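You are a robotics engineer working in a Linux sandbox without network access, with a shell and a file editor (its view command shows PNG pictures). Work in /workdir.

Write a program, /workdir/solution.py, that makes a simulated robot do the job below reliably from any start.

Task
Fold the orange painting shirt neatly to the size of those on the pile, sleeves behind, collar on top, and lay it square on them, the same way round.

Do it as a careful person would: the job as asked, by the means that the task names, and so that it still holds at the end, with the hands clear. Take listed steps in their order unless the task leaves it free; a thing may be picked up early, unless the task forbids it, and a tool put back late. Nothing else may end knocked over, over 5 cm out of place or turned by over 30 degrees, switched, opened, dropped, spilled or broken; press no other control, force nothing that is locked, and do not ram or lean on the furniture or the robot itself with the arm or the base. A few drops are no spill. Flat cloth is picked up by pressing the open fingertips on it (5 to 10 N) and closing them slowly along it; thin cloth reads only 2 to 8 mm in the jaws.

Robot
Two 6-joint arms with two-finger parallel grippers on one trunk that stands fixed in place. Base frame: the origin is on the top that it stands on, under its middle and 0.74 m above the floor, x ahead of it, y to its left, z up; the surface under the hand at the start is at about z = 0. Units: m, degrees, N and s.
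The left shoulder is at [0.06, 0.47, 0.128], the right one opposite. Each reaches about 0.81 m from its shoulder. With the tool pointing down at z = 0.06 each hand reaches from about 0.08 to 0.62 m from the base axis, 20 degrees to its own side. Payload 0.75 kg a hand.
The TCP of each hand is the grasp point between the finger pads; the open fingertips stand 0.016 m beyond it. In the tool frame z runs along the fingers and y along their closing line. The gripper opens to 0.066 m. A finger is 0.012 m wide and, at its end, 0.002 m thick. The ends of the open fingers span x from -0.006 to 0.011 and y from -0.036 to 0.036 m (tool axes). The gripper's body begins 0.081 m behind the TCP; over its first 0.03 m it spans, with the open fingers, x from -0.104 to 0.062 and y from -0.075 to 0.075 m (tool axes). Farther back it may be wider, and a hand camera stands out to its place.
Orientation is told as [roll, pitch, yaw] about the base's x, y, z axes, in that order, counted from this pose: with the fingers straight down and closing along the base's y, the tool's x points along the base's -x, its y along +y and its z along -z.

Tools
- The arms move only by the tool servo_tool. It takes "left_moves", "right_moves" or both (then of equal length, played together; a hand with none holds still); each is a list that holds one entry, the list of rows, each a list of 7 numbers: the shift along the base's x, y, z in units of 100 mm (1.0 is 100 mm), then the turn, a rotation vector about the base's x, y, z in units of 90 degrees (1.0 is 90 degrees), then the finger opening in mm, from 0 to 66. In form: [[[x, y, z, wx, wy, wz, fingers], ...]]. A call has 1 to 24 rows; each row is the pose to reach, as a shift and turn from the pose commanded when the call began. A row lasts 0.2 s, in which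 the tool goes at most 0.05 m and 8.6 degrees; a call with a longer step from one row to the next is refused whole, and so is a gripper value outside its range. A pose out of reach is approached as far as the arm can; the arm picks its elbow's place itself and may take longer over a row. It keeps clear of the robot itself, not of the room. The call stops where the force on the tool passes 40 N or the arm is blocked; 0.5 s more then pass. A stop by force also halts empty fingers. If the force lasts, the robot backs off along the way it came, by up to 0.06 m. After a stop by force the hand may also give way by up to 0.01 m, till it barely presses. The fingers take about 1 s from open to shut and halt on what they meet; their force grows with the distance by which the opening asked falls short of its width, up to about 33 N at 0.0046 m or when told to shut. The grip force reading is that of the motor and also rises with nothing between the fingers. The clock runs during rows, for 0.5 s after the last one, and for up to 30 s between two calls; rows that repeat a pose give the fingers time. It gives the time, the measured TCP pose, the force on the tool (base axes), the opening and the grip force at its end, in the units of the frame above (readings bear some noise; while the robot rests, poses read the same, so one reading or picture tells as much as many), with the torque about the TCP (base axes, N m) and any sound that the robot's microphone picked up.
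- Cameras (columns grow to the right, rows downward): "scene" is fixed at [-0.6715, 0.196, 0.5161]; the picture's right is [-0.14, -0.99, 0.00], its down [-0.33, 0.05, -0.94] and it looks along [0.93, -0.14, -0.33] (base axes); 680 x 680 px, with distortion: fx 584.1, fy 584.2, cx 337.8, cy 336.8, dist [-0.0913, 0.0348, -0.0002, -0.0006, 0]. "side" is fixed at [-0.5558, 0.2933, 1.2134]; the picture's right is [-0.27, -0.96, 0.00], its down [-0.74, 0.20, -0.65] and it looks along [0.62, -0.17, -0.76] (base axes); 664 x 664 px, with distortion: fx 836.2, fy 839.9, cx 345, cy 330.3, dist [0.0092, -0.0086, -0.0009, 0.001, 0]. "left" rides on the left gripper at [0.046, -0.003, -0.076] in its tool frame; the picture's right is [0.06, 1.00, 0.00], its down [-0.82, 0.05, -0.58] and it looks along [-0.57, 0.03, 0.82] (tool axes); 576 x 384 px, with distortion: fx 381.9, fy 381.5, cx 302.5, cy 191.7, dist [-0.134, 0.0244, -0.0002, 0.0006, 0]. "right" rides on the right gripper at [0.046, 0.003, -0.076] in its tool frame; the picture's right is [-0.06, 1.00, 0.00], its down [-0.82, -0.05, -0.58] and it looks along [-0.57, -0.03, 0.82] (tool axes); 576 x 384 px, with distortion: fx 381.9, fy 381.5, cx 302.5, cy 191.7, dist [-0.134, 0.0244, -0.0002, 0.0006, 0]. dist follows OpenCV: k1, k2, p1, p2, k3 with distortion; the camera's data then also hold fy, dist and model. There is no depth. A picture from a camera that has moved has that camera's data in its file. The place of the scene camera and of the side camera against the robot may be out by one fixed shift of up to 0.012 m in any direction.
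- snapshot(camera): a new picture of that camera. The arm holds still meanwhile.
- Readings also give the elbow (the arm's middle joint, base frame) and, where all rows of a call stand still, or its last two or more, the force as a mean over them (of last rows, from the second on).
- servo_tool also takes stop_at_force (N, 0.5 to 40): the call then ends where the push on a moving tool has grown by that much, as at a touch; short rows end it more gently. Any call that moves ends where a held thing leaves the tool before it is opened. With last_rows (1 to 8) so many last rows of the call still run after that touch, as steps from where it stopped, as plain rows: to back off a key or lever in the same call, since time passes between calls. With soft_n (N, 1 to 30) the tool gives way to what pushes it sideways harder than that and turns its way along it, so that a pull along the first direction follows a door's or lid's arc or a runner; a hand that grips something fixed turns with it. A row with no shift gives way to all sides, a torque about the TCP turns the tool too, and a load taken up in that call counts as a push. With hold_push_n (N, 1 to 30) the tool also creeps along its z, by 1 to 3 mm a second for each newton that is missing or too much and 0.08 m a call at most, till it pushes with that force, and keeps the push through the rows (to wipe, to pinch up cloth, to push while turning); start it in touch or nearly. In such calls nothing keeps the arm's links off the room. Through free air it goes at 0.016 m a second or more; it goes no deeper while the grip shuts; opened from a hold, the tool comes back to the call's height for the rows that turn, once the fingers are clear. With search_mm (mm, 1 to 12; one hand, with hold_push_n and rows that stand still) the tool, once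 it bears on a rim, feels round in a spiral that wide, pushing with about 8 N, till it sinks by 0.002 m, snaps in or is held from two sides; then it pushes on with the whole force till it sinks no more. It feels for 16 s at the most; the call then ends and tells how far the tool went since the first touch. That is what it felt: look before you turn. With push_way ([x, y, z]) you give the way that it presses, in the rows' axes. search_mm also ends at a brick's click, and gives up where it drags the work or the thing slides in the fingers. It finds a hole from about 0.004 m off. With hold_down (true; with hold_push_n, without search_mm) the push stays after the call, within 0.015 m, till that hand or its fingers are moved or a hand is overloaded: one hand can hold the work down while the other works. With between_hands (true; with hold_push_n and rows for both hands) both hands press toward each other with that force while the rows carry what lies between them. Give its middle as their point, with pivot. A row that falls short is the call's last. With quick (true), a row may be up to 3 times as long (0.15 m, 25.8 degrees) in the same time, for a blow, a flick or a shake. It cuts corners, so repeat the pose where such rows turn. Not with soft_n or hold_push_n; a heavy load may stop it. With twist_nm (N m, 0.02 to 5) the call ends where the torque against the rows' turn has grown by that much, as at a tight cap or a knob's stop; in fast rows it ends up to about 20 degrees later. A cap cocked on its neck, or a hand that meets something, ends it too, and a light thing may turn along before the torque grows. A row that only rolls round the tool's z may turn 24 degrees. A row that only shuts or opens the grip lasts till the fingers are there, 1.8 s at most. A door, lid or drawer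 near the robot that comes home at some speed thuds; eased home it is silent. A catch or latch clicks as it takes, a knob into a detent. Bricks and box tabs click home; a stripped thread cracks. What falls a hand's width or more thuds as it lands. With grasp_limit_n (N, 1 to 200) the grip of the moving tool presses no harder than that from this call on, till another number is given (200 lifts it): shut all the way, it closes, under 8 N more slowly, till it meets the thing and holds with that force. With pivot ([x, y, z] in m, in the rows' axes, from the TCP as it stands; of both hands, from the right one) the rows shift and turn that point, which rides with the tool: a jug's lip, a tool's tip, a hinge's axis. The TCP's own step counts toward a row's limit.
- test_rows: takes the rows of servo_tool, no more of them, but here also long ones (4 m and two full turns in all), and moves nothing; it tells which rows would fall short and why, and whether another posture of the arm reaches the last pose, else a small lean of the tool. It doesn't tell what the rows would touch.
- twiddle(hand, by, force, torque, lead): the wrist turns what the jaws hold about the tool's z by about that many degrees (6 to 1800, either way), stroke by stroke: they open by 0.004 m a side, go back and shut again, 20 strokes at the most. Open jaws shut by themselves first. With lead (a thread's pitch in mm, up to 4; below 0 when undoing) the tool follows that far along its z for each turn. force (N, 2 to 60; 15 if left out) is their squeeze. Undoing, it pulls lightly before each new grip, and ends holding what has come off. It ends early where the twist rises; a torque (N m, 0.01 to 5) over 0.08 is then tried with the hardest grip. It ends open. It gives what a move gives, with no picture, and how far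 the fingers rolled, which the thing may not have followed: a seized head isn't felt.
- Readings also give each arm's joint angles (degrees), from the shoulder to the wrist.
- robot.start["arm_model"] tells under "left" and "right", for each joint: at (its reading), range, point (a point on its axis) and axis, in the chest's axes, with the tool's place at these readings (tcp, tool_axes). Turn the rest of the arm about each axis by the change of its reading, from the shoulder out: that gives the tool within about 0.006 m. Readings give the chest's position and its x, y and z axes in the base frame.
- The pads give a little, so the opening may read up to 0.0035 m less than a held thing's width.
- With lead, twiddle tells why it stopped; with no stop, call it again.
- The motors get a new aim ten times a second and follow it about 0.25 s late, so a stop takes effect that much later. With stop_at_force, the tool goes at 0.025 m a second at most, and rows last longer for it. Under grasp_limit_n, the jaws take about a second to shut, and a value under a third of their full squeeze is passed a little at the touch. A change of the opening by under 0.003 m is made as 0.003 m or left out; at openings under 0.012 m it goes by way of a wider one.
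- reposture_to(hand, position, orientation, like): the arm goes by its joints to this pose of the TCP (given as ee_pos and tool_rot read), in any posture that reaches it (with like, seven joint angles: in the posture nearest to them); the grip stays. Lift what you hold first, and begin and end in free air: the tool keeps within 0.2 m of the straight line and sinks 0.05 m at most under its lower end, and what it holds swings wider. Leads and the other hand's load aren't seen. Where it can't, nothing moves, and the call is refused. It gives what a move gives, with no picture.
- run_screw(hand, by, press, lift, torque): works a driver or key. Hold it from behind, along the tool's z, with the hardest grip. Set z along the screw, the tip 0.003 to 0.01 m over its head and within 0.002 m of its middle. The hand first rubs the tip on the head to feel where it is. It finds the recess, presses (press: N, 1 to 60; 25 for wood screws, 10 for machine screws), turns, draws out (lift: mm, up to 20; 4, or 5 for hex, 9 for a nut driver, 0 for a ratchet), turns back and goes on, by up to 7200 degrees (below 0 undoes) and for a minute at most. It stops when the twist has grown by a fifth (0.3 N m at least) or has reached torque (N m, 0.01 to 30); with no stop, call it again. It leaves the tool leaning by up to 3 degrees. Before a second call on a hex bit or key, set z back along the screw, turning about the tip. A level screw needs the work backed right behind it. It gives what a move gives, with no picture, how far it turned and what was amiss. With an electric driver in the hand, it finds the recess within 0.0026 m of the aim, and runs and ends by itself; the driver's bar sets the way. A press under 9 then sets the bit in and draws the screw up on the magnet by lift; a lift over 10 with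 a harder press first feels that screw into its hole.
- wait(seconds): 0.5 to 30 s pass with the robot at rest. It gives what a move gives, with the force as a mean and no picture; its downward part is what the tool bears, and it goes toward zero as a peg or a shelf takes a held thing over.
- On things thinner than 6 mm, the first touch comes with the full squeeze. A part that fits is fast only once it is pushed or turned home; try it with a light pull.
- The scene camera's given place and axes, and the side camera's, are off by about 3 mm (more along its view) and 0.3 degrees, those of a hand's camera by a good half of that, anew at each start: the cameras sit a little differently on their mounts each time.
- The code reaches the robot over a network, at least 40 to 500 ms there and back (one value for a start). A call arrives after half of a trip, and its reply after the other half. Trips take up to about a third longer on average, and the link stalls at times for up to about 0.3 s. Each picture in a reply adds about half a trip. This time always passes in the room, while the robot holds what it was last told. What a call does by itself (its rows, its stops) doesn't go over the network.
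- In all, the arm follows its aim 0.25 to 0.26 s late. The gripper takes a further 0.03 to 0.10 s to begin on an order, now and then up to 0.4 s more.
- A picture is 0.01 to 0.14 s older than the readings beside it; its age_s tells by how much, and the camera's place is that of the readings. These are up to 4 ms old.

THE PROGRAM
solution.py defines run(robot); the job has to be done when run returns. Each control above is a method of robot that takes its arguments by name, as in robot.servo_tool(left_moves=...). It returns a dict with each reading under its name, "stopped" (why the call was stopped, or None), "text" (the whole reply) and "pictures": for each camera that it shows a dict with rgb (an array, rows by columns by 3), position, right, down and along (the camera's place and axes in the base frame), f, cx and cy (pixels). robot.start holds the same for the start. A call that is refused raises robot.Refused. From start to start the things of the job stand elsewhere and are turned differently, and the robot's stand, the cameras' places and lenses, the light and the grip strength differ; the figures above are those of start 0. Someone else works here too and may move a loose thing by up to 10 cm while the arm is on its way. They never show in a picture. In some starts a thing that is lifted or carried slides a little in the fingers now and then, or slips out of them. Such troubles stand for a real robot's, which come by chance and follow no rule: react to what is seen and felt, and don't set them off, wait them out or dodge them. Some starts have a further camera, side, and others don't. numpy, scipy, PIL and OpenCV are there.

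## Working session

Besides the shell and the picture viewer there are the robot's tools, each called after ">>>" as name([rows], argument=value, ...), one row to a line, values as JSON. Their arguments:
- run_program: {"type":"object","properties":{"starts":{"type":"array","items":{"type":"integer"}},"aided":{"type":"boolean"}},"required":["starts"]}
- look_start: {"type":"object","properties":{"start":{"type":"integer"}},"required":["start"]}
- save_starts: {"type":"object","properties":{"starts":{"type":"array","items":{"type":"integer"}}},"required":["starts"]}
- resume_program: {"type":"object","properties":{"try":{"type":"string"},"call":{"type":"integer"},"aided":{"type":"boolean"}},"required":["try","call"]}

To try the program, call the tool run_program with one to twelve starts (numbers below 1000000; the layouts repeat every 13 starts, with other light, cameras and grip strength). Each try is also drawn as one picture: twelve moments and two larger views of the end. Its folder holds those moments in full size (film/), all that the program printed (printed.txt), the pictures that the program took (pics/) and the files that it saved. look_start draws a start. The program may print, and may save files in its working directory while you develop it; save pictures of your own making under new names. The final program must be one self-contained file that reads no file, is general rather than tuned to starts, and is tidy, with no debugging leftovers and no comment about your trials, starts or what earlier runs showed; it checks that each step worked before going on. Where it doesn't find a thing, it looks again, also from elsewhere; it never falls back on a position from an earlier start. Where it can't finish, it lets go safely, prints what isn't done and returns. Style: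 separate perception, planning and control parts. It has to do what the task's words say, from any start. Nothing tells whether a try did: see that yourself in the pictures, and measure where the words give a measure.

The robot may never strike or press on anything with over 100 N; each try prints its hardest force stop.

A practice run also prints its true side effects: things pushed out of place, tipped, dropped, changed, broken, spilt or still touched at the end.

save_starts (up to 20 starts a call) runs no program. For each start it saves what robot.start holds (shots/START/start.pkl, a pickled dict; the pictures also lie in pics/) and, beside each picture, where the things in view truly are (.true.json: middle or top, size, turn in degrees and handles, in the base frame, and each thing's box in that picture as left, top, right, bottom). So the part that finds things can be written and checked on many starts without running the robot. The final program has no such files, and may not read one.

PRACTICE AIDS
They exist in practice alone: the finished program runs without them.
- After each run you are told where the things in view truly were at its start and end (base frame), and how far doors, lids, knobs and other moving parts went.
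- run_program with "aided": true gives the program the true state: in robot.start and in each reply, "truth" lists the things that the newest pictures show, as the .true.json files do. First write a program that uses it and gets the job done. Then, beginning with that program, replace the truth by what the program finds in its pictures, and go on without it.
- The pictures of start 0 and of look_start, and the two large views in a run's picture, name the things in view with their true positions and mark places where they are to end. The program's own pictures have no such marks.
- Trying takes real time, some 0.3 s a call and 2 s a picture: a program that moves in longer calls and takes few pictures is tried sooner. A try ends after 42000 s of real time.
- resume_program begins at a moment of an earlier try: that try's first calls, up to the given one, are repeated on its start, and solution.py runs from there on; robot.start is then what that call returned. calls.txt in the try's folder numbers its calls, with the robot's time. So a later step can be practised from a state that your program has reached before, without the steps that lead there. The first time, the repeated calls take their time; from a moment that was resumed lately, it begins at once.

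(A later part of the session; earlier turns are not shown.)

```bash
cd /workdir; cat src/20_reach.py
```

```text
# ======================================================================================
# Planning: postures and paths of the arms
# ======================================================================================

PARKED = np.radians([25, -42, 100, 0, 105, 0])
YAWS = np.radians(np.arange(-180, 180, 10))
LEANS = np.radians(np.arange(-110, 111, 5))
TIP = np.array([0.002, 0.0, FINGERTIP])
NEAREST_REACH, EASY_SPAN = 0.168, 0.58


class Room:
    """What the arms must keep clear of: the mast, their own bases, the table and the walls."""

    def __init__(self, wall_behind=-0.2, wall_ahead=0.56):
        self.wall_ahead, self.wall_behind = wall_ahead, wall_behind

    def gap(self, hand, q):
        balls = arm_balls(hand, q)
        x, y, z = np.moveaxis(balls, -1, 0)
        mast = np.hypot(x + 0.3 * np.clip(z - 0.08, 0, 0.5) - 0.07 * (z > 0.58), y)
        mast = mast - np.interp(z - BALL_RADII, [0.04, 0.1, 0.52, 0.6], [MAST_FOOT, 0.048, 0.04, 0.07])
        base = np.hypot(x - SHOULDER[hand][0], y - SHOULDER[hand][1])
        fingers = np.arange(len(BALL_RADII)) < 2
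        base = np.where(z < 0.2, base - np.where(fingers, NEAREST_REACH - BALL_RADII, ARM_FOOT + 0.007), 1)
        table = np.where(fingers, 1, z - 0.015)
        walls = np.minimum(self.wall_ahead - x, x - self.wall_behind) - 0.01
        return (np.minimum(np.minimum(mast, base), np.minimum(table, walls)) - BALL_RADII).min(-1)


def camera_postures(view, places, along, room):
    """Postures that put the hand's camera at such places, looking along such ways; with its places and axes."""
    right = unit(np.cross(along, [1.0, 0, 0]))
    spins = turn(2, np.radians(np.arange(0, 360, 20)))
    cameras = (np.stack([right, np.cross(along, right), along], -1)[:, None] @ spins).reshape(-1, 3, 3)
    places = np.repeat(places, len(spins), 0)
    axes = cameras @ view.mount[1].T
    q, possible = joints_for(view.hand, places - axes @ view.mount[0], axes)
    possible &= (np.abs(q[:, 3]) < np.radians(60)) & (q[:, 4] > np.radians(25))
    possible[possible] = room.gap(view.hand, q[possible]) > 0.025
    return q[possible], places[possible], cameras[possible]


def calibration_postures(view, flower, room, seed):
    """Postures on the hand's own side that look at the print from all round, in the order of the wrist's roll."""
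    side = SIDE[view.hand]
    places = lattice([0.1, -0.1, 0.22], [0.45, 0.45, 0.57], 0.05).reshape(-1, 3) * [1, side, 1]
    q, places, _ = camera_postures(view, places, unit(flower - places), room)
    own_side = (side * arm_balls(view.hand, q)[..., 1] - BALL_RADII).min(-1) > 0.03
    easy = (q[:, 0] > np.radians(-40)) & (q[:, 0] < np.radians(100)) & (q[:, 2] < np.radians(145))
    steepness = np.where(own_side & easy, unit(places - flower)[:, 2], 0)
    q = q[steepness > min(0.55, 0.8 * steepness.max())]
    scaled = q * [2, 2, 1.5, 1.5, 1.5, 0.7]
    chosen = [np.random.default_rng(seed).integers(len(q))]
    while len(chosen) < 8:
        chosen.append(np.argmax(norm(scaled[:, None] - scaled[chosen]).min(1)))
    return sorted(q[chosen], key=lambda posture: posture[5])


class Lookouts:
    """The postures from which a hand's camera looks down on the table while the other arm is parked."""

    def __init__(self, view, room):
        self.view, self.clear = copy.copy(view), clear_of_fingers(view)
        spots = lattice([0.04, -0.07], [0.46, 0.42], 0.07).reshape(-1, 2) * [1, SIDE[view.hand]]
        places = np.vstack([at_height(spots, height) for height in (0.44, 0.56)])
        ways = unit(at_height(np.vstack([[0, 0], 0.35 * heading(np.arange(6) * np.pi / 3)]), -1))
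        q, places, axes = camera_postures(
            view, np.repeat(places, len(ways), 0), np.tile(ways, (len(places), 1)), room)
        pair = {view.hand: q, OTHER[view.hand]: PARKED}
        free = gap_between_arms(pair["left"], pair["right"]) > 0.08
        self.q, self.view.position, self.view.axes = q[free], places[free, None], axes[free]

    def best(self, points, now, used):
        """The posture that sees most of the points most steeply and is unlike those used, with its worth."""
        columns, rows = np.moveaxis(self.view.project(points).astype(int), -1, 0)
        seen = self.clear[rows.clip(0, self.clear.shape[0] - 1), columns.clip(0, self.clear.shape[1] - 1)] > 0
        steepness = unit(self.view.position - points)[..., 2]
        worth = (seen * np.where(steepness > 0.81, steepness, 0.3 * steepness)).mean(1)
        worth -= 0.01 * np.abs(self.q - now).max(1)
        for posture in used:
            worth -= np.abs(self.q - posture).max(1) < 0.3
        return worth.max(), self.q[np.argmax(worth)]


def joint_ramp(start, end):
    """Rows, by hand, that go straight in the joints at the pace of free moves."""
    count = 1
    for hand in HANDS:
        tcp, axes = tool_pose(hand, np.linspace(start[hand], end[hand], 13))
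        count = max(count, 12 * norm(np.diff(tcp, axis=0)).max() / 0.085,
                    12 * norm(turn_between(axes[:-1], axes[1:])).max() / np.radians(21))
    return {hand: np.linspace(start[hand], end[hand], int(np.ceil(count)) + 1)[1:] for hand in HANDS}


def free_route(start, goal, room, fixed=()):
    """Rows from one pair of postures to another that keep clear of everything; fixed hands stay put."""
    def margins(postures):
        gaps = [gap_between_arms(postures["left"], postures["right"]) - 0.04]
        for hand, q in postures.items():
            gaps += [room.gap(hand, q) - 0.015, arm_balls(hand, q)[..., 2] - BALL_RADII - 0.09]
        return np.array([np.min(gap) for gap in gaps])

    def drawn_back(hand, share, amount, swinging):
        q = start[hand] + share * (goal[hand] - start[hand])
        swing = swinging * (np.minimum(q[0], PARKED[0]) - q[0])
        return q if hand in fixed else q + amount * np.r_[swing, (PARKED - q)[1:5], 0]

    def detours():
        yield []
        for shares in ([(0.5, 0.5)], [(1, 0)], [(0, 1)], [(0.15, 0.15), (0.85, 0.85)], [(0, 0), (1, 1)]):
            for amounts in sorted(itertools.product((0, 0.3, 0.6, 1), repeat=2), key=sum):
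                for swinging in (0.5, 0):
                    yield [{hand: drawn_back(hand, share[i], amounts[i], swinging) for i, hand in enumerate(HANDS)}
                           for share in shares]

    start, goal = ({hand: postures[hand] for hand in HANDS} for postures in (start, goal))
    allowed = np.minimum(np.minimum(margins(start), margins(goal)) - 0.004, 0)
    best, least = None, 0.012
    for detour in detours():
        legs = list(zip([start] + detour, detour + [goal]))
        way = {hand: np.concatenate([np.linspace(a[hand], b[hand], 40) for a, b in legs]) for hand in HANDS}
        lack = (allowed - margins(way)).max()
        if lack < least:
            best, least = legs, lack
        if lack <= 0:
            break
    if best is None:
        raise Trouble("no free way for the arms")
    ramps = [joint_ramp(*leg) for leg in best]
    return {hand: np.concatenate([ramp[hand] for ramp in ramps]) for hand in HANDS}


class Stroke:
    """A path of one hand's fingertips, from rows of x, y, z, the tool's yaw and how firmly that is to be kept.

    The slants (plane vectors, radians) tell which way the tool tilts from straight down. After the row of a pinch
    it also swings outward as far as the reach asks.
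    """

    def __init__(self, hand, rows, pinch=-np.inf, slants=(0, 0)):
        self.points, self.yaw, self.firmness = rows[:, :3], rows[:, 3], rows[:, 4]
        reach, tool = self.points - SHOULDER[hand], TOOL_LENGTH + FINGERTIP
        outward = unit(reach[:, :2])
        kink = np.arccos(np.clip((norm(reach) ** 2 + tool ** 2 - EASY_SPAN ** 2) / (2 * tool * norm(reach)), -1, 0.9))
        swing = np.clip(np.arccos(-unit(reach)[:, 2]) - kink - (outward * slants).sum(-1), 0, 1.3)
        swing *= np.clip((np.arange(len(rows)) - pinch) / 4, 0, 1)
        self.tilts = Rotation.from_rotvec(at_height(-across(slants + swing[:, None] * outward), 0)).as_matrix()

    def axes(self, index, twist, lean):
        return self.tilts[index] @ tool_axes(self.yaw[index] + twist, lean)


def tcp_at(tips, axes):
    """Where the TCP is when the lower edge of the fingertips is at these points."""
    return tips - axes @ TIP + 0.007 * np.abs(axes[..., 2:, 0]) * UP


def posture_costs(hand, stroke, room, other):
    """For each point of a stroke and each way to hold the tool: how awkward that is (inf if impossible).

    other is the other arm's track of joint angles, or its stroke if that is yet to be planned, or None.
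    """
    axes = stroke.axes(np.arange(len(stroke.points))[:, None, None], YAWS[:, None], LEANS)
    q, possible = joints_for(hand, tcp_at(stroke.points[:, None, None], axes), axes)
    cost = (8 * stroke.firmness[:, None] * wrap(YAWS, np.pi) ** 2)[..., None] + 0.5 * LEANS ** 2
    possible &= cost < 12
    gap = room.gap(hand, q[possible])
    index = np.nonzero(possible)[0]
    crowding = 0
    if isinstance(other, Stroke):
        way = (other.points - stroke.points)[index, None]
        beyond = ((arm_balls(hand, q[possible]) - stroke.points[index, None] - way / 2) * unit(way)).sum(-1)
        crowding = 40 * np.clip((beyond + BALL_RADII).max(-1) + 0.01, 0, 1)
    elif other is not None:
        pair = {hand: q[possible], OTHER[hand]: other[index]}
        gap = np.minimum(gap, gap_between_arms(pair["left"], pair["right"]) - 0.015)
    slack = np.minimum(q[possible] - JOINT_MIN, JOINT_MAX - q[possible]).min(-1)
    extra = np.full(cost.shape, np.inf)
    tight = crowding + 60 * np.clip(0.02 - gap, 0, 1) + 6 * np.clip(0.12 - slack, 0, 1) + 0.02 * q[possible, 5] ** 2
    extra[possible] = np.where(gap > 0, tight, np.inf)
    return cost + extra, q


def plan_stroke(hand, stroke, room, other=None, start_q=None):
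    """Joint angles along a stroke, with the tool turned and leaned as little as the reach allows, and the cost."""
    costs, q = posture_costs(hand, stroke, room, other)
    total = costs[0]
    if start_q is not None:
        apart = np.where(np.isfinite(total), np.abs(q[0] - start_q).max(-1), np.inf)
        total = np.where(apart <= apart.min(), total, np.inf)
    moves = list(itertools.product(range(-1, 2), range(-3, 4)))
    origins = []
    for cost, before, after in zip(costs[1:], q[..., 3::2], q[1:, ..., 3::2]):
        padded = np.pad(np.dstack([total, before]), ((0, 0), (3, 3), (0, 0)), constant_values=np.inf)
        options = np.array([np.roll(padded, move, (0, 1))[:, 3:-3] for move in moves])
        rolls = np.abs(options[..., 1:] - after).max(-1)
        options = np.where(rolls < 0.8, options[..., 0] + (np.square(moves) @ [0.12, 0.08])[:, None, None], np.inf)
        origins.append(options.argmin(0))
        total = options.min(0) + cost
    if not np.isfinite(total.min()):
        raise Trouble(f"the {hand} hand cannot follow the path")
    states = [np.array(np.unravel_index(total.argmin(), total.shape))]
    for origin in origins[::-1]:
        states.append(states[-1] - moves[origin[states[-1][0] % len(YAWS), states[-1][1]]])
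    states = np.array(states[::-1])
    coarse = q[np.arange(len(states)), states[:, 0] % len(YAWS), states[:, 1]]
    eased = ndimage.gaussian_filter1d(states.astype(float), 1.0, axis=0, mode="nearest")
    offsets = [YAWS[0], LEANS[0]] + eased * [YAWS[1] - YAWS[0], LEANS[1] - LEANS[0]]
    axes = stroke.axes(np.arange(len(states)), *offsets.T)
    fine, possible = joints_for(hand, tcp_at(stroke.points, axes), axes)
    possible &= np.abs(fine - coarse).max(-1) < 0.5
    return np.where(possible[:, None], fine, coarse), total.min() / len(states)


def plan_strokes(strokes, room, now=None):
    """Joint angles for strokes of equal length that are played together, and the cost.

    now holds the postures of hands that go on from where they are, or that stay there.
    """
    now = now or {}
    count = len(next(iter(strokes.values())).points)
    tracks = {hand: np.tile(q, (count, 1)) for hand, q in now.items() if hand not in strokes}
    farthest_first = sorted(strokes, key=lambda hand: -norm(strokes[hand].points - SHOULDER[hand]).max())
    total = 0
    for hand in farthest_first:
        other = tracks.get(OTHER[hand], strokes.get(OTHER[hand]))
        tracks[hand], cost = plan_stroke(hand, strokes[hand], room, other, now.get(hand))
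        total += cost
    return {hand: tracks[hand] for hand in strokes}, total


def waypoint(points, yaw, firmness):
    """The rows of all hands' strokes at one moment."""
    return np.column_stack([points, *np.broadcast_arrays(yaw, firmness, points[:, 0])[:2]])


def trace(waypoints):
    """Rows (moment by hand by column) that lead through the waypoints, all hands in step."""
    rows = [np.array(waypoints[:1])]
    for a, b in zip(waypoints, waypoints[1:]):
        count = max(norm((b - a)[:, :3]).max() / 0.041, np.abs(b - a)[:, 3].max() / np.radians(14), 1)
        rows.append(np.linspace(a, b, int(np.ceil(count)) + 1)[1:])
    return np.concatenate(rows)
```

```bash
cd /workdir; cat src/25_moves.py src/27_folds.py
```

```text
# ======================================================================================
# Planning: spreading the shirt out
# ======================================================================================

HOVER, LOW = 0.075, 0.012
LONGEST_HANG, LAY_SWEEP = 0.51, 0.07
BITE = 0.028
SIDE_GRIPS = np.array([CUFF_TOP - [0.002, BITE / 2], HEM_CORNER + [0.016, -BITE / 2]])


class Move:
    """Joint tracks that come down on the first waypoint, pinch there, let go at the last and draw back.

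    The fingers begin at the opening and let go by the parting; the wipe then brushes the pinched bit flat. Two hands
    that work close together toe in (radians), which keeps their wrists apart. The outcome outlines where the cloth
    is to lie afterwards.
    """

    def __init__(self, room, hands, waypoints, outcome, opening=BITE + 0.004, parting=0.022, wipe=(0, 0), toe_in=0.0):
        def displaced(rows, shift, rise):
            return np.hstack([rows[:, :3] + at_height(shift, rise), rows[:, 3:]])

        first, last = waypoints[0], waypoints[-1]
        approach = trace([displaced(first, (0, 0), HOVER), displaced(first, (0, 0), 0.004)])
        carry = trace([first, displaced(first, (0, 0), LOW), *waypoints[1:]])[1:]
        wiping = [displaced(last, wipe, 0.003)] if np.any(wipe) else []
        rows = np.concatenate([approach, carry, trace([last, *wiping, displaced(last, wipe, HOVER)])[1:]])
        self.pinch, self.release, self.count = len(approach) - 1, len(approach) + len(carry) - 1, len(rows)
        self.opening, self.parting, self.outcome, self.ends = 1000 * opening, 1000 * parting, outcome, last[:, :2]
        slants = toe_in * unit((rows[:, ::-1] - rows)[..., :2])
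        strokes = {hand: Stroke(hand, rows[:, i], self.pinch, slants[:, i]) for i, hand in enumerate(hands)}
        self.tracks, self.cost = plan_strokes(strokes, room, {hand: PARKED for hand in HANDS if hand not in hands})


def first_possible(plan, options, most):
    """The plan for the first of the options that the arms can follow, or None."""
    for option in itertools.islice(options, most):
        try:
            return plan(*option)
        except Trouble:
            continue
    return None


def cheapest(plan, options):
    """The plan for that one of the options which suits the arms best."""
    moves = [move for move in (first_possible(plan, [option], 1) for option in options) if move]
    if not moves:
        raise Trouble("the arms cannot follow the path")
    return min(moves, key=lambda move: move.cost)


def awkwardness(hand, tips):
    """Roughly how far (m) places of the fingertips lie outside the hand's easy reach."""
    offset, height = tips[..., :2] - SHOULDER[hand][:2], tips[..., 2]
    radius = norm(offset)
    past_middle = np.clip(0.1 - SIDE[hand] * tips[..., 1], 0, 0.1) / 0.1
    return (np.maximum(np.hypot(radius, height - 0.08) - 0.66, 0) + np.maximum(0.21 + 0.2 * height - radius, 0)
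            + past_middle * np.maximum(0.1 - 0.1 * height - 0.1 * SIDE[hand] * tips[..., 1] - tips[..., 0], 0))


def best_spots(bench, angles, body, marks, visits):
    """Frames on the table, the best first, in which a body of cloth lies free, its marks can be pinched and the
    hands reach the places that they visit; all these are given in the frame."""
    origins = lattice([0.0, -0.14], [0.54, 0.5], 0.02).reshape(-1, 2) * [1, bench.side]
    origins, angles = np.repeat(origins, len(angles), 0), np.tile(angles, len(origins))
    frames = Frame(origins[:, None], angles[:, None])
    inside = [point for point in lattice(body.min(0) + 0.03, body.max(0), 0.06).reshape(-1, 2)
              if cv2.pointPolygonTest(np.float32(body), point, False) > 0]
    body, marks = frames.to_table(np.vstack([around(body, 0.05), inside])), frames.to_table(marks)
    intrusion = np.maximum(0.012 - bench.clearance(body), 0)
    cost = 4 * np.maximum(0.01 - bench.on_table(body), 0).mean(1) + 0.3 * np.maximum(0.1 - norm(body).min(1), 0)
    cost[(bench.on_table(body) < 0).mean(1) > 0.15] = np.inf
    cost += 2 * np.maximum(0.04 - bench.pile.distance(body).min(1), 0)
    cost += 3 * intrusion.max(1) + 20 * intrusion[:, -len(inside):].max(1)
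    cost += (2 * np.maximum(0.025 - bench.on_table(marks), 0) + np.maximum(0.045 - bench.clearance(marks), 0)).sum(1)
    for hand, places in visits.items():
        tips = at_height(frames.to_table(places[:, :2]), places[:, 2])
        cost += awkwardness(hand, tips).sum(1) + 0.1 * ((norm(tips - SHOULDER[hand]) - 0.45) ** 2).mean(1)
        cost += 8 * np.maximum(tips[..., 0].max(1) + 0.045 - bench.walls[1], 0)
    while np.isfinite(cost.min()):
        best = np.argmin(cost)
        yield Frame(origins[best], angles[best])
        cost[norm(origins - origins[best]) + 0.2 * np.abs(angles - angles[best]) < 0.05] = np.inf


def laying_path(ends, depths, way, sweep, floor=0.0):
    """Places (moment by hand) that lay hanging cloth down along a way, so that the hands end at these points.

    depths tells how much cloth hangs under each hand; its lower end is first swept along so that it trails.
    """
    depths = np.asarray(depths, float)
    stages = [(-0.03, sweep), (0.02, 0.8 * sweep), (0.4 * depths.min(), 0), (depths.min() - LOW, 0),
              (depths.max() - LOW, 0)]
    places = [at_height(ends - way * (np.maximum(depths - laid, 0) + lag + 0.008)[:, None],
                        floor + np.maximum(depths - laid, LOW)) for laid, lag in dict.fromkeys(stages)]
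    places[0][:, :2] = places[1][:, :2] - 0.02 * way
    return np.array(places + [at_height(ends, floor + LOW)])


def lift_and_lay(starts, yaw, twist, laying, firmness, stages=((0.05, 0.3), (0.35, 0.7), (0.7, 0.95))):
    """Waypoints that lift cloth from the starts, turn it by the twist on the way and follow the laying path.

    The stages tell which shares of the way and of the rise are done together.
    """
    tops = laying[0]
    middle, arms = starts.mean(0), (starts - starts.mean(0))[:, :2]
    waypoints = [waypoint(starts, yaw, 3)]
    for travel, rise in stages:
        tilt = rise * (tops[:, 2] - tops[:, 2].mean())
        spread = np.sqrt(np.maximum(norm(arms) ** 2 - tilt ** 2, 0))[:, None] * heading(bearing(arms) + travel * twist)
        centre = middle + np.array([travel, travel, rise]) * (tops.mean(0) - middle)
        waypoints.append(waypoint(centre + at_height(spread, tilt), yaw + travel * twist, firmness))
    return waypoints + [waypoint(places, yaw + twist, firmness) for places in laying]


def plan_one_handed_lay(bench, room, hand, grip, inward, floor=0.0):
    """One hand lifts the shirt at a grip and lays it down at full length, with that end toward the pile (inward) or
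    away from it. The stacker cannot reach so far, and only brings it over."""
    length = LONGEST_HANG if hand == bench.folder else LONGEST_HANG / 2
    body = box([0.02 - length, -0.08], [0, 0.08])
    laying = laying_path(np.zeros((1, 2)), [length], np.array([1.0, 0]), 0.05, floor=0.008)
    visits = {OTHER[hand]: np.array([[0 if inward else 0.08 - length, 0, 0]]), hand: laying[[0, 2, -1], 0]}
    angles = bench.side * np.radians(np.arange(70, 111, 10) - 180 * inward)
    spot = next(best_spots(bench, angles, body, np.array([[0, 0], [0.03 - length, 0]]), visits))
    waypoints = lift_and_lay(at_height(grip.origin[None], floor + 0.004), grip.angle, 0,
                             at_height(spot.to_table(laying[..., :2]), laying[..., 2]), 0)
    waypoints[0][:, 4] = 0.5
    return Move(room, [hand], waypoints, spot.to_table(body), opening=0.036, parting=0.04)


def plan_drawing_out(bench, room, sight, corners, inward):
    """Lay the shirt out by the first of these corners that a hand reaches."""
    return first_possible(lambda hand, corner: plan_one_handed_lay(bench, room, hand, sight.grip_at(corner), inward),
                          itertools.product((bench.folder, bench.stacker), corners[:4]), 8)


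def plan_clearing(bench, room):
    """Take the shirt off the pile."""
    grip = Frame(bench.pile.frame.to_table([0.02, 0]), bench.pile.frame.angle)
    return plan_one_handed_lay(bench, room, bench.stacker, grip, False, bench.pile.height + 0.01)


def plan_two_handed_lay(bench, room, starts, ends, body, way, angles, marks):
    """Folder and stacker lift the cloth at the starts and lay it down where there is room. Their ends, the body of
    the cloth, the way of laying it and the marks that are to be pinched next are given in the cloth's frame."""
    hands = [bench.folder, bench.stacker]
    laying = laying_path(ends, ends @ way - (body @ way).min(), way, LAY_SWEEP)
    visits = {hand: np.vstack([laying[[0, 2, -1], i], at_height(marks[i], 0)]) for i, hand in enumerate(hands)}
    yaw = bearing(starts[0] - starts[1])

    def plan(spot):
        places = at_height(spot.to_table(laying[..., :2]), laying[..., 2])
        before, after = wrap(np.array([yaw, bearing(places[-1, 0] - places[-1, 1])]) - bench.side * np.pi / 2)
        waypoints = lift_and_lay(at_height(starts, 0), yaw, after - before, places, 0.12)
        return Move(room, hands, waypoints, spot.to_table(body), parting=0.026, wipe=0.02 * spot.turned(way))

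    return first_possible(plan, zip(best_spots(bench, angles, body, np.vstack(marks), visits)), 4)


def within_reach(bench, grips):
    """Whether the folder can take the first of two points while the stacker takes the second."""
    strain = max(awkwardness(hand, at_height(grip, 0)) for hand, grip in zip((bench.folder, bench.stacker), grips))
    return strain < 0.1 and bench.side * unit(grips[0] - grips[1])[1] > -0.35 and bench.on_table(grips).min() > 0.012


def plan_stretching(bench, room, sight, head):
    """Both hands lift a drawn-out shirt by its head and its tail, so that it falls open, and lay it down: away
    from the robot where the table is deep enough for that, else toward it."""
    tails = sight.ranked_corners(lambda corners: norm(corners - head))
    heads = sight.ranked_corners(lambda corners: norm(corners - tails[0]) - 0.5 * norm(corners - head))
    options = [np.array([sight.grip_at(end).origin for end in (heads[0], tail)]) for tail in tails[:2]]
    options = [grips[np.argsort(-bench.side * grips[:, 1])] for grips in options if norm(grips[0] - grips[1]) > 0.33]

    def plan(grips):
        half = min(norm(grips[0] - grips[1]) + 0.02, 0.48) / 2
        ends = np.array([[half, 0], [-half, 0]])
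        sense = -1 if bench.front > 0.52 else 1
        way = np.array([0, sense * bench.side])
        body = np.vstack([1.08 * ends, [0.12 - half, 0] - 0.3 * way, [half - 0.12, 0] - 0.24 * way])
        marks = [body[[2]] * 0.95, ends[[1]] - 0.02 * way]
        return plan_two_handed_lay(bench, room, grips, ends, body, way,
                                   bench.side * np.radians(90 + sense * np.arange(-7.5, 31, 7.5)), marks)

    return next(filter(None, (plan(grips) for grips in options if within_reach(bench, grips))), None)


def side_grips(sight, lie, sign):
    """Where to pinch the sleeve and the hem corner of one side of a spread shirt: on the table, and in the pattern.

    A sleeve that hangs over the table's rim is taken farther in.
    """
    def place(pattern_point):
        return lie.place(np.asarray(pattern_point) * [1, sign])

    grips, held = [], SIDE_GRIPS.copy()
    for i, (corner, outward, inward) in enumerate(((CUFF_TOP, [0, 1], [0.2, -1]), (HEM_CORNER, [-1, 1], [0, -1]))):
        expected = place(corner)
        if sight.bench.on_table(expected) < 0.006:
            line = held[i] + np.linspace(0, 0.1, 21)[:, None] * inward
            held[i] = line[np.argmax(np.minimum(sight.bench.on_table(place(line)), 0.02))]
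            grips.append(place(held[i]))
            continue
        found = sight.corner_near(expected, unit(place(corner + outward) - expected))
        grip = found + place(held[i]) - expected
        grips.append(grip if read_map(sight.depth, grip) > 0.005 else sight.grip_at(found).origin)
    return np.array(grips), held


def plan_spreading(bench, room, grips, held=SIDE_GRIPS):
    """Both hands lift the shirt by the sleeve and the hem corner of one side and lay it flat toward the robot,
    with its collar away from the pile."""
    if not within_reach(bench, grips):
        return None
    slack = max(norm(held[0] - held[1]) - norm(grips[0] - grips[1]) - 0.04, 0)
    ends = (held + [[0.018, -BITE / 2], [0.018 + slack, -BITE / 2]]) * [1, bench.side]
    marks = [np.vstack([CUFF_TOP * [[1, 0.95], [1, -0.95]], NAPE * 0.95]),
             np.vstack([HEM_CORNER * [[1, 0.9], [1, -0.9]], [[-0.01, 0.06], [-0.01, -0.06]]])]
    return plan_two_handed_lay(bench, room, grips, ends, PATTERN, np.array([0, bench.side]),
                               bench.side * np.radians(np.arange(70, 131, 5)), marks)


class Unfolding:
    """Chooses the moves that work a crumpled shirt open.

    Whatever the shirt hangs by, a corner of it comes lowest. Hung by that corner in turn and then stretched between
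    both ends, it falls open so far that a sleeve and the hem corner of the same side show. By these it is laid flat.
    """

    def __init__(self, bench, room):
        self.bench, self.room = bench, room
        self.chance = np.random.default_rng(0)
        self.stage, self.released, self.relays = "opened", np.zeros((0, 2)), 0

    def offers(self, sight, lie):
        """Moves (or None where one is out of reach) with the stages that they lead to, the most promising first."""
        bench, room = self.bench, self.room
        if lie.misfit(sight) < 0.022 and sight.share() > 0.8:
            near = np.sign(lie.frame.ahead[1])
            self.relays += not sight.shows_print()
            for sign in (-near, near) if sight.shows_print() or self.relays % 3 == 0 else (near, -near):
                yield "opened", plan_spreading(bench, room, *side_grips(sight, lie, sign))
        flanks = [flank for flank in find_flanks(sight)[:3] if flank.doubt < (0.04 if self.stage == "opened" else 0.028)]
        for flank in flanks:
            grips = np.array([sight.grip_at(corner).origin for corner in (flank.cuff, flank.hem)])
            if flank.doubt < flanks[0].doubt + 0.006:
                yield "opened", plan_spreading(bench, room, grips)
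        if flanks:
            yield "hung by a corner", plan_drawing_out(bench, room, sight, [flanks[0].hem], True)
        if self.stage == "hung by a corner":
            yield "opened", plan_stretching(bench, room, sight, self.released[0])
        if self.stage != "opened":
            tails = sight.ranked_corners(lambda corners: norm(corners - self.released[0]))
            inward = bench.side * (self.released[0] - tails[0])[1] > 0
            yield "hung by a corner", plan_drawing_out(bench, room, sight, tails, inward)
        ajar = sight.share() > 0.45
        yield ("hung by a corner" if ajar else "hung",
               plan_drawing_out(bench, room, sight, sight.ranked_corners(self.freshness), ajar))

    def freshness(self, corners):
        """How far corners stick out; those just let go of count less, lest the same pleats be pinched again."""
        stale = (norm(corners[:, None] - self.released) < 0.07).any(1)
        return norm(corners - corners.mean(0)) - stale + self.chance.uniform(0, 0.05 * len(self.released), len(corners))

    def choose(self, sight, lie):
        return next(((stage, move) for stage, move in self.offers(sight, lie) if move), (self.stage, None))

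    def note(self, stage, move):
        self.stage, self.released = stage, move.ends


# ======================================================================================
# Planning: folding the shirt and stacking it
# ======================================================================================

WIPE = 0.03
TOE_IN = 0.2
CORNER_INSET = 0.024
# How far from its shoulder a hand can pinch with its fingers upright, lay cloth down and carry it.
PINCH_REACH, LAY_REACH, CARRY_REACH = 0.62, 0.77, 0.775
# A folded shirt's upper and lower halves are together this long; the rest goes into its round crease.
BOTH_HALVES = 0.403
# The way of the collar over the lower half: how far before its end, and how high.
FOLDING_ARC = ((0.2, 0.135), (0.09, 0.12), (0, 0.02))


def side_fold(lie, sign, width):
    """The line about which one side is folded in. The strip tapers, so that its hem end hides under the chest."""
    ends = lie.place((np.array([[0, -0.01], [0.42, -0.004]]) + [0, width / 2 + FOLD_LOSS]) * [1, sign])
    return Frame(ends.mean(0), bearing(ends[1] - ends[0]) + sign * np.pi / 2)


def plan_side_fold(bench, room, sight, lie, sign, fold):
    """Both hands carry a sleeve and a hem corner over a fold line, low enough to leave the rest of the cloth lying."""
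    grips, _ = side_grips(sight, lie, sign)
    reach, landing = fold.beyond(grips) - [0.009, 0.005], np.array([0.018, 0.014])
    arc = ((0, 0, 0, 3), (0.5, 0.5, 0.014, 1), (1, 0.8, 0.012, 1), (1.5, 0.5, landing + 0.004, 1), (2, 0, landing, 3))
    waypoints = [waypoint(at_height(grips - (travel * reach)[:, None] * fold.ahead, rise * reach + lift),
                          fold.angle + np.pi / 2, firmness) for travel, rise, lift, firmness in arc]
    outcome = np.where(fold.beyond(lie.place(PATTERN))[:, None] > 0, fold.origin, lie.place(PATTERN))
    return Move(room, [bench.folder, bench.stacker], waypoints, outcome, wipe=-WIPE * fold.ahead)


def plan_lengthwise(room, frame, stages, wipe, outcome):
    """Both hands pinch an end of the cloth side by side and go through stages: their two places in the frame, a shift
    along it and a height."""
    firmness = np.r_[3, np.ones(len(stages) - 2), 3]
    waypoints = [waypoint(at_height(frame.to_table(places + [shift, 0]), height), frame.angle + np.pi / 2, firm)
                 for (places, shift, height), firm in zip(stages, firmness)]
    toe_in = TOE_IN + 3 * max(0.13 - np.ptp(stages[0][0][:, 1]), 0)
    return cheapest(lambda *hands: Move(room, hands, waypoints, frame.to_table(outcome), wipe=wipe * frame.ahead,
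                                        toe_in=toe_in), itertools.permutations(HANDS))


def stations_within(hand, strip, lanes, reach):
    """The stations of the strip at which a hand has one of the lanes within this reach."""
    stations = np.arange(-0.4, 0.7, 0.002)
    spans = norm(strip.places(stations[:, None], lanes) - SHOULDER[hand][:2]).min(1)
    return stations[spans <= max(reach, spans.min())]


def collar_grips(oblong):
    return np.column_stack([oblong.tips[:, 0] - 0.018, oblong.collar_lane + np.array([0.056, -0.056])])


def plan_towing(bench, room, strip):
    """Draw the strip by its hem, over the pile if need be, until both hands can reach its collar."""
    lanes = strip.lanes(0.02, CORNER_INSET)
    grips = np.column_stack([strip.limits(lanes)[0] + BITE / 2, lanes])
    tow = np.clip(strip.length - 0.008 - stations_within(bench.stacker, strip, lanes, PINCH_REACH).max(),
                  0.05, -stations_within(bench.folder, strip, lanes, LAY_REACH).min())
    landing = bench.pile.height + 0.026 if bench.pile.distance(strip.places(-tow, lanes)).min() < 0.06 else LOW
    stages = [(grips, 0, 0), (grips, 0.016, 0.08), (grips, 0.036 - tow, 0.09), (grips, 0.006 - tow, landing)]
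    return plan_lengthwise(room, strip.frame, stages, -0.02, strip.corners() - [tow, 0])


def plan_half_fold(bench, room, strip):
    """Draw the strip off the pile by its collar, then fold that over its hem, which brings the chest on top."""
    grips = collar_grips(strip)
    abreast, lanes = grips - [grips[:, 0].mean(), 0], grips[:, 1]
    stations = np.arange(-0.1, strip.length, 0.002)
    crowded = bench.pile.distance(strip.places(stations[:, None], np.linspace(-0.07, 0.07, 5))).min(1) < 0.03
    clear = stations[crowded].max(initial=stations[0]) + 0.03

    def plan(reach):
        travel, farthest = 2 * bench.pile.length - 0.057, stations_within(bench.stacker, strip, lanes, reach).max()
        # Lifting the collar higher draws the strip on as well, where the reach runs out.
        gain = np.clip(clear + travel - farthest, 0, 0.045)
        turn_back, height = min(clear + travel - gain, farthest), 0.12 + 1.4 * gain
        end = turn_back + gain - travel
        stages = [(grips, 0, 0), (grips, 0.044, 0.06), *[(abreast, turn_back, height)] * 2,
                  *[(abreast * [-1, 1], end + before, rise) for before, rise in FOLDING_ARC]]
        outcome = box([end - 0.02, -strip.width / 2], [end + 0.21, strip.width / 2])
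        return plan_lengthwise(room, strip.frame, stages, -WIPE, outcome)

    return first_possible(plan, zip(CARRY_REACH - np.arange(0, 0.08, 0.02)), 4)


def plan_refolding(bench, room, packet):
    """Peel the upper half of the folded shirt back by its collar and lay it down again, true and to length."""
    grips = collar_grips(packet)
    room_ahead = bench.pile.distance(packet.frame.to_table(packet.tips)).min() - 0.005
    ends = Frame([min(-2 * packet.excess(bench.pile), room_ahead), 0], -packet.skew / packet.length).to_table(grips)
    stages = [(grips, 0, 0), *[(grips, -before, rise) for before, rise in FOLDING_ARC[1::-1]],
              *[(ends, -before, rise) for before, rise in FOLDING_ARC]]
    return plan_lengthwise(room, packet.frame, stages, WIPE, packet.corners())


def place_on_pile(pile, packet):
    """The frame in which the folded shirt lies square on the pile."""
    return Frame(pile.frame.to_table([(pile.length - packet.length) / 2 - pile.tail, 0]), pile.frame.angle)


def plan_carrying(bench, room, packet, source, target):
    """Both hands take the folded shirt by its sides, where they hold its hem too, from one frame to another."""
    hands = [bench.folder, bench.stacker]
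    signs = np.sign(bench.side * bench.pile.frame.ahead[0]) * np.array([1, -1])
    station = min(BOTH_HALVES - packet.length - 0.025, packet.length - 0.06)
    held = np.column_stack([[station] * 2, signs * (packet.width / 2 - 0.022)])
    grips, ends = source.to_table(held), target.to_table(held)
    floors = [(bench.pile.height + 0.004) * (bench.pile.distance(points.mean(0)) < 0) for points in (grips, ends)]
    laying = laying_path(ends, held[:, 0], target.ahead, 0.015, floors[1] + 0.012)
    before, after = wrap(bearing(np.array([grips[0] - grips[1], ends[0] - ends[1]])) - bench.side * np.pi / 2)
    waypoints = lift_and_lay(at_height(grips, floors[0] + 0.004), source.angle, after - before, laying, 0.5,
                             ((0.05, 0.4), (0.15, 0.9), (0.45, 1), (0.75, 1)))
    return Move(room, hands, waypoints, target.to_table(packet.corners()), opening=0.05, parting=0.026,
                wipe=0.02 * signs[:, None] * across(target.ahead), toe_in=TOE_IN)
```

```bash
cd /workdir; cat src/30_control.py src/40_job.py
```

```text
# ======================================================================================
# Control: moving the arms, pinching and letting go
# ======================================================================================

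OPEN = 66.0
JOINT_FRICTION = np.radians([0.1, 0.42, 0.42, 0.15, 0.15, 0.1])
# Sag of each joint by the lever of the elbow, of the wrist and of the tool (radians per metre).
JOINT_SAG = np.radians([[0, 0, 0], [1.22, 1.63, 1.5], [0, 1.55, 0.6], [0, 0, 2.4], [0, 0, 1.5], [0, 0, 0]])


def sag(hand, q):
    """How far the soft joints give under the arm's weight."""
    def heights(q):
        elbow, tcp, axes = arm_chain(hand, q)
        tool = TOOL_LENGTH * axes[..., 2, 2]
        return np.stack([elbow[..., 2], tcp[..., 2] - tool, tool], -1)

    levers = (heights(q[..., None, :] + 1e-4 * np.eye(6)) - heights(q)[..., None, :]) / 1e-4
    return -(JOINT_SAG * levers).sum(-1)


class Arms:
    """Both arms, driven by true joint angles: reading errors, sag and friction are made up for here."""

    def __init__(self, robot):
        self.robot = robot
        self.reply = robot.start
        self.room = Room()
        self.errors = {hand: np.zeros(9) for hand in HANDS}
        self.opening = {hand: OPEN for hand in HANDS}
        self.posture, self.order, self.drift = {}, {}, {}
        for hand in HANDS:
            self.catch_up(hand)

    def read_joints(self, hand):
        axes = Rotation.from_euler("xyz", self.reply[f"{hand}_tool_rot"], degrees=True).as_matrix() @ TOOL_DOWN
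        return joints_for(hand, np.array(self.reply[f"{hand}_ee_pos"]), axes)[0]

    def catch_up(self, hand):
        """Take the arm's aim from its readings, as at the start or after a call that was cut short."""
        q = self.read_joints(hand)
        self.posture[hand] = q + self.errors[hand][:6]
        self.order[hand] = tool_pose(hand, q - sag(hand, q))
        self.drift[hand] = np.zeros(6)

    def set_errors(self, errors):
        for hand in HANDS:
            self.posture[hand] = self.posture[hand] + (errors[hand] - self.errors[hand])[:6]
        self.errors = errors

    def tip(self, hand, measured=False):
        """The lower edge of the fingertips, as aimed at or as measured."""
        q = self.read_joints(hand) + self.errors[hand][:6] if measured else self.posture[hand]
        tcp, axes = tool_pose(hand, q)
        return tcp - tcp_at(np.zeros(3), axes)

    def holds(self, hand):
        return self.opening[hand] == 0 and self.reply[f"{hand}_grip_width"] > 0.0007

    def view(self, camera):
        view = View(self.robot.snapshot(camera=camera)["pictures"][camera])
        if camera in HANDS:
            view.ride_on(camera, self.read_joints(camera))
            view.correct(self.errors[camera])
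        return view

    def orders_for(self, hand, track):
        """The poses to ask for so that the arm truly follows the track."""
        aims, before = [], self.posture[hand]
        for q in track:
            self.drift[hand] = np.clip(self.drift[hand] + (q - before) / np.radians(0.6), -1, 1)
            aims.append(q + JOINT_FRICTION * self.drift[hand])
            before = q
        return tool_pose(hand, np.array(aims) - sag(hand, track) - self.errors[hand][:6])

    def play(self, tracks, openings=None, quick=False):
        """Follow tracks of joint angles, a row each; rows that are too long for one step are split."""
        count = len(next(iter(tracks.values())))
        tracks = {hand: np.vstack([self.posture[hand], track]) for hand, track in tracks.items()}
        longest, widest = (0.135, np.radians(23.5)) if quick else (0.0425, np.radians(7.2))
        parts = np.ones(count)
        for hand, track in tracks.items():
            tcp, axes = tool_pose(hand, track)
            parts = np.max([parts, norm(np.diff(tcp, axis=0)) / longest,
                            norm(turn_between(axes[:-1], axes[1:])) / widest], 0)
        times = np.concatenate([i + np.arange(1, n + 1) / n for i, n in enumerate(np.ceil(parts).astype(int))])
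        grips = {hand: np.broadcast_to((openings or {}).get(hand, self.opening[hand]), count) for hand in tracks}
        for chunk in np.array_split(times, np.ceil(len(times) / 24)):
            self.send({hand: np.stack([np.interp(chunk, np.arange(count + 1), joint) for joint in track.T], -1)
                       for hand, track in tracks.items()},
                      {hand: grips[hand][np.ceil(chunk - 1e-9).astype(int) - 1] for hand in tracks}, quick)

    def send(self, tracks, openings, quick):
        moves = {}
        for hand, track in tracks.items():
            tcp, axes = self.orders_for(hand, track)
            origin, origin_axes = self.order[hand]
            steps = norm(np.diff(np.vstack([origin, tcp]), axis=0))
            turns = norm(turn_between(np.concatenate([[origin_axes], axes[:-1]]), axes))
            quick = bool(quick or steps.max() > 0.0498 or turns.max() > np.radians(8.5))
            moves[f"{hand}_moves"] = [np.column_stack(
                [10 * (tcp - origin), turn_between(origin_axes, axes) / (np.pi / 2), openings[hand]]).tolist()]
            self.posture[hand], self.order[hand] = track[-1], (tcp[-1], axes[-1])
            self.opening[hand] = float(openings[hand][-1])
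        self.servo(list(tracks), **moves, **({"quick": True} if quick else {}))
        if any(self.opening[hand] == 0 and not self.holds(hand) for hand in tracks):
            raise Trouble("the cloth slipped out of the fingers")

    def servo(self, hands, **arguments):
        try:
            self.reply = self.robot.servo_tool(**arguments)
            astray = any(norm(self.tip(hand, True) - self.tip(hand)) > 0.035 for hand in hands)
            fault = self.reply["stopped"] or ((astray or "out of reach" in self.reply["text"]) and "it fell short")
        except self.robot.Refused as refusal:
            fault = str(refusal)
        if fault:
            for hand in hands:
                self.catch_up(hand)
            raise Trouble(f"a move was cut short ({fault})")

    def go(self, postures, openings=None):
        """Move through free air."""
        fixed = [hand for hand in HANDS if self.opening[hand] == 0 and hand not in postures]
        rows = free_route(self.posture, {**self.posture, **postures}, self.room, fixed)
        moving = [hand for hand in HANDS if hand in postures or np.abs(rows[hand] - self.posture[hand]).max() > 1e-6]
        self.play({hand: np.vstack([rows[hand], rows[hand][-1]]) for hand in moving}, openings, quick=True)

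    def take_up(self, postures, opening=OPEN):
        """Go to these postures with empty hands; an arm that has none is parked."""
        goal = {hand: np.r_[PARKED[:5], self.posture[hand][5]] for hand in HANDS}
        goal = {hand: q for hand, q in goal.items()
                if np.abs(q - self.posture[hand]).max() > 1e-3 or self.opening[hand] != OPEN}
        if goal or postures:
            self.go({**goal, **postures}, {hand: opening if hand in postures else OPEN for hand in HANDS})

    def anchor(self, hand):
        """Tell the robot the hand's order outright, since presses and stops shift it by amounts known only roughly."""
        tcp, axes = self.order[hand]
        try:
            self.reply = self.robot.reposture_to(
                hand=hand, position=tcp.tolist(), like=self.reply[f"{hand}_joint angles"],
                orientation=Rotation.from_matrix(axes @ TOOL_DOWN).as_euler("xyz", degrees=True).tolist())
        except self.robot.Refused:
            self.catch_up(hand)

    def pinch(self, hands, push):
        """Press the open fingertips on the cloth with this force (N) and shut them."""
        heights = {hand: self.tip(hand, True)[2] for hand in hands}
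        moves = {f"{hand}_moves": [[[0, 0, 0, 0, 0, 0, opening] for opening in [self.opening[hand]] * 8 + [0]]]
                 for hand in hands}
        self.opening.update(dict.fromkeys(hands, 0.0))
        self.servo(hands, **moves, hold_push_n=push, push_way=[0, 0, -1])
        for hand in hands:
            tcp, axes = self.order[hand]
            self.order[hand] = tcp + (self.tip(hand, True)[2] - heights[hand] - 0.001) * UP, axes

    def carry_out(self, move, push):
        """Pinch the cloth, carry it along the move's tracks, let go and draw back. False if a pinch missed."""
        def play(rows, openings):
            self.play({hand: track[rows] for hand, track in move.tracks.items()}, dict.fromkeys(move.tracks, openings))

        self.take_up({hand: track[0] for hand, track in move.tracks.items()}, move.opening)
        for hand in move.tracks:
            self.anchor(hand)
        play(np.r_[1:move.pinch + 1], move.opening)
        self.pinch(list(move.tracks), push)
        if not all(self.holds(hand) for hand in move.tracks):
            play(np.r_[move.pinch:-1:-1], move.opening)
            return False
        rows = np.r_[move.pinch + 1:move.release + 1, move.release, move.release:move.count]
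        play(rows, np.where(np.arange(len(rows)) <= move.release - move.pinch, 0, move.parting))
        return True

    def lead(self, hand, places):
        """Move one hand's fingertips on from where they are, through these places."""
        stroke = Stroke(hand, trace([waypoint(np.array([place]), 0, 0) for place in [self.tip(hand), *places]])[:, 0])
        tracks, _ = plan_strokes({hand: stroke}, self.room, self.posture)
        self.play({hand: tracks[hand][1:]})

    def open(self, hands, opening):
        self.play({hand: self.posture[hand][None] for hand in hands}, dict.fromkeys(hands, opening))

    def drop(self, hand):
        """Open a hand where it stands, whatever else has failed."""
        self.opening[hand] = OPEN
        with contextlib.suppress(Trouble):
            self.servo([hand], **{f"{hand}_moves": [[[0, 0, 0, 0, 0, 0, OPEN]]]})


# ======================================================================================
# The job: look, act and check, step by step
# ======================================================================================

MOST_ATTEMPTS, MOST_MOVES = 15, 60


class Job:
    def __init__(self, robot):
        self.arms = Arms(robot)
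        self.bench = None
        self.cameras = {hand: self.arms.view(hand) for hand in HANDS}
        self.lookouts = {hand: Lookouts(view, self.arms.room) for hand, view in self.cameras.items()}
        self.sight = self.expected = None
        self.moves = self.misses = 0
        self.stacked = False

    def ease(self):
        """By how much (m) the checks' own margins are given up as the work drags on."""
        return 0.004 * np.clip((self.moves - 12) / 24, 0, 1)

    def view_of(self, points, used, hands=HANDS):
        """A picture of as many of the points as one camera can see, from another posture than those used."""
        points = points.reshape(-1, 3)
        points = points[::len(points) // 300 + 1]
        offers = {hand: self.lookouts[hand].best(points, self.arms.posture[hand], used.get(hand, [])) for hand in hands}
        hand = max(offers, key=lambda hand: offers[hand][0])
        used.setdefault(hand, []).append(offers[hand][1])
        self.arms.take_up({hand: offers[hand][1]})
        return self.arms.view(hand)

    def search_pile(self):
        used = {}
        for spot in ([0.22, 0.25], [0.22, 0.25], [0.1, 0.2], [0.35, 0.3], [0.3, 0.1], [0.35, 0.45]):
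            for hand in HANDS:
                area = np.multiply(spot, [1, SIDE[hand]]) + lattice([-0.2, -0.17], [0.2, 0.17], 0.03)
                pile = find_pile([self.view_of(at_height(area, 0), used, [hand])], USUAL_PILE_HEIGHT)
                if pile:
                    return pile
        raise Trouble("the pile of folded shirts was not found")

    def calibrate(self):
        """Find the errors of the arms' readings on the pile's print; gives the views taken and the print's place."""
        for seed in range(4):
            flower = at_height(self.search_pile().frame.origin, USUAL_PILE_HEIGHT)
            postures = [calibration_postures(self.cameras[hand], flower, self.arms.room, seed) for hand in HANDS]
            views = []
            for pair in zip(*postures):
                self.arms.take_up(dict(zip(HANDS, pair)))
                views += [self.arms.view(hand) for hand in HANDS]
            errors, flower, agreeing = fit_joint_errors(views, flower)
            if all(sum(view.hand == hand for view in agreeing) >= 6 - (seed > 0) for hand in HANDS):
                self.arms.set_errors(errors)
                return agreeing, flower
        raise Trouble("the views of the pile do not agree")

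    def settle_in(self):
        """Get to know the arms, the pile and the table."""
        views, flower = self.calibrate()
        for x, hand in itertools.product((-0.1, 0.5), HANDS):
            area = np.array([x, 0.2 * SIDE[hand]]) + lattice([-0.18, -0.08], [0.18, 0.08], 0.02)
            views.append(self.view_of(at_height(area, 0), {}, [hand]))
        self.bench = Bench(find_pile(views, flower[2], flower[:2]) or self.search_pile(), find_table_ends(views))
        self.arms.room = Room(*self.bench.walls)
        self.expected = box([0.05, 0], [0.35, 0.35 * self.bench.side])

    def chest_on(self, corners, height, near):
        """The chest of the folded shirt that lies about there, or None; and the view that shows it."""
        used, depth = {}, depth_inside(polygon_mask(corners))
        for margin in (0.025, 0.08, 0.14):
            view = self.view_of(at_height(MAP_XY[depth > -margin], height), used, [self.bench.stacker])
            chest = find_chest(view, height, near)
            if chest:
                break
        return chest, view

    def check_pile(self):
        """Look whether the pile has moved. False if its top is not to be seen."""
        pile = self.bench.pile
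        chest, _ = self.chest_on(pile.corners(), pile.height, pile.frame.origin)
        pile.frame = chest or pile.frame
        return chest is not None

    def survey(self, height):
        """Take pictures until the whole silhouette of the shirt is known, or the whole table is seen."""
        self.sight, used = Sight(self.bench, height), {}
        wanted = (depth_inside(polygon_mask(hull(self.expected))) > -0.02) & self.sight.ground
        for _ in range(7):
            self.sight.add(self.view_of(at_height(MAP_XY[wanted if wanted.any() else self.sight.ground], height), used))
            wanted = self.sight.gaps()
            if wanted.sum() < 25:
                break
        if self.sight.cloth is not None:
            self.expected = self.sight.outline
        return self.sight

    def look(self, height=0.008):
        if self.survey(height).share() < 0.15:
            raise Trouble("the shirt is not where it was left")
        return self.sight

    def act(self, move):
        """Carry out a move. False if a pinch missed, which leaves the cloth as it lay; the next one presses harder."""
        if move is None:
            raise Trouble("the shirt is out of reach")
        self.moves += 1
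        done = self.arms.carry_out(move, min(7 + 3 * self.misses, 13))
        self.misses = 0 if done else self.misses + 1
        if done:
            self.expected = move.outcome
        return done

    def insist(self, plan):
        """Carry out what plan makes of the newest sight of the shirt, looking again after a missed pinch."""
        for _ in range(3):
            if self.act(plan(self.sight)):
                return
            self.look(self.sight.height)
        raise Trouble("the fingers got no hold on the cloth")

    def let_go(self):
        """Put down what the hands still hold on the free half of the table, and lift them clear."""
        arms, bench = self.arms, self.bench
        holding = [hand for hand in HANDS if arms.holds(hand)]
        for hand in sorted(HANDS, key=lambda hand: (hand in holding, bool(bench) and hand == bench.folder)):
            tip = arms.tip(hand)
            try:
                if hand in holding and arms.opening[OTHER[hand]] > 0 and tip[2] > 0.05:
                    arms.go({OTHER[hand]: PARKED})
                    spot, top = np.array([0.25, bench.side * (0.28 if hand == bench.folder else 0.15)]), max(tip[2], 0.3)
                    arms.lead(hand, [at_height(spot * [1, 0.2], top), at_height(spot, 0.05)])
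                arms.open([hand], max(arms.opening[hand], 30))
                if arms.tip(hand)[2] < 0.12:
                    arms.lead(hand, [at_height(arms.tip(hand), 0.13)])
            except Trouble:
                arms.drop(hand)

    def spread(self):
        """Work the shirt open until it lies flat on its front; gives how it lies."""
        unfolding = Unfolding(self.bench, self.arms.room)
        while self.moves < MOST_MOVES:
            covered = self.stacked or not self.check_pile()
            sight, self.stacked = self.survey(0.004), False
            if covered and sight.share() < 0.1:
                self.stacked = not self.act(plan_clearing(self.bench, self.arms.room)) and self.misses < 3
                continue
            if sight.cloth is None:
                raise Trouble("the shirt was not found")
            lie = fit_flat(sight)
            if is_flat(sight, lie, self.ease()) and not sight.shows_print():
                return lie
            stage, move = unfolding.choose(sight, lie)
            if self.act(move):
                unfolding.note(stage, move)
        raise Trouble("the shirt would not lie flat")

    def fold_sides(self, lie):
        """Fold both sides with their sleeves onto the back; gives the heading of the strip that this makes."""
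        bench = self.bench
        for sign in np.sign(lie.frame.ahead[1]) * np.array([-1, 1]):
            fold = side_fold(lie, sign, bench.pile.width)
            self.insist(lambda sight: plan_side_fold(bench, self.arms.room, sight, lie, sign, fold))
            lie = Lie(lie.frame, lie.folds + [fold], lie.strain).refined(self.look()).refined(self.sight)
            if not is_flat(self.sight, lie, 0.004 + self.ease()):
                raise Trouble("a side did not stay folded in")
        strip = Oblong(self.sight, lie.frame.angle)
        if abs(strip.width - bench.pile.width - 0.002) > 0.018 + self.ease() or strip.bulge > 0.02:
            raise Trouble("the sides are not folded to the pile's width")
        return strip.frame.angle

    def fold_in_half(self, angle):
        """Fold the collar end of the strip over its hem; gives the lane that the collar had in the strip."""
        bench, room = self.bench, self.arms.room
        self.check_pile()
        self.insist(lambda sight: plan_towing(bench, room, Oblong(sight, angle)))
        strip = Oblong(self.look(), angle)
        if abs(strip.width - bench.pile.width) > 0.03 or abs(wrap(strip.frame.angle - angle)) > 0.25:
            raise Trouble("the sides came open")
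        self.insist(lambda sight: plan_half_fold(bench, room, Oblong(sight, angle)))
        return strip.collar_lane

    def square_up(self, strip_lane):
        """Inspect the folded shirt on the table and set its upper half right if need be; gives the packet."""
        pile = self.bench.pile
        for attempt in range(3):
            self.check_pile()
            rim = hull(self.look(PACKET_HEIGHT / 2).outline)
            chest, _ = self.chest_on(rim, PACKET_HEIGHT, rim[np.argmax(pile.distance(rim))])
            packet = chest and Packet(self.sight, chest, strip_lane)
            if not (packet and packet.is_sound(pile, self.ease())):
                break
            last = attempt == 2 or not packet.collar_free
            if packet.is_square(pile, self.ease() + 0.003 * last):
                return packet
            if last:
                break
            self.act(plan_refolding(self.bench, self.arms.room, packet))
        raise Trouble("the shirt is not folded like the others")

    def stack(self, strip_lane):
        """Lay the folded shirt on the pile; if it comes to lie askew, take it down and lay it again."""
        bench, room, pile = self.bench, self.arms.room, self.bench.pile
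        for _ in range(4):
            packet = self.square_up(strip_lane)
            target = place_on_pile(pile, packet)
            self.stacked = True
            if self.act(plan_carrying(bench, room, packet, packet.frame, target)):
                chest, view = self.chest_on(pile.corners(), pile.height + PACKET_HEIGHT, pile.frame.origin)
                if chest is None:
                    raise Trouble("the shirt came open on the pile")
                lying = packet.frame_with(chest)
                gaps = pile.frame.to_local(lying.to_table(packet.corners())) - pile.frame.to_local(pile.corners())
                if max(np.abs(gaps).max(), overhang(view, pile)) < 0.023 + self.ease():
                    return
                if not self.act(plan_carrying(bench, room, packet, lying, packet.frame)):
                    break
            self.stacked = False
        raise Trouble("the shirt does not lie square on the pile")


def run(robot):
    job = Job(robot)
    for _ in range(MOST_ATTEMPTS):
        try:
            if job.bench is None:
                job.settle_in()
            job.stack(job.fold_in_half(job.fold_sides(job.spread())))
            fault = None
        except (Trouble, ValueError, IndexError) as trouble:
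            fault = trouble
            job.let_go()
        if fault is None or job.moves >= MOST_MOVES:
            break
    with contextlib.suppress(Trouble):
        job.arms.take_up({})
    print(f"Not done: the shirt is not folded and on the pile, as {fault}." if fault else "The shirt lies on the pile.")
```

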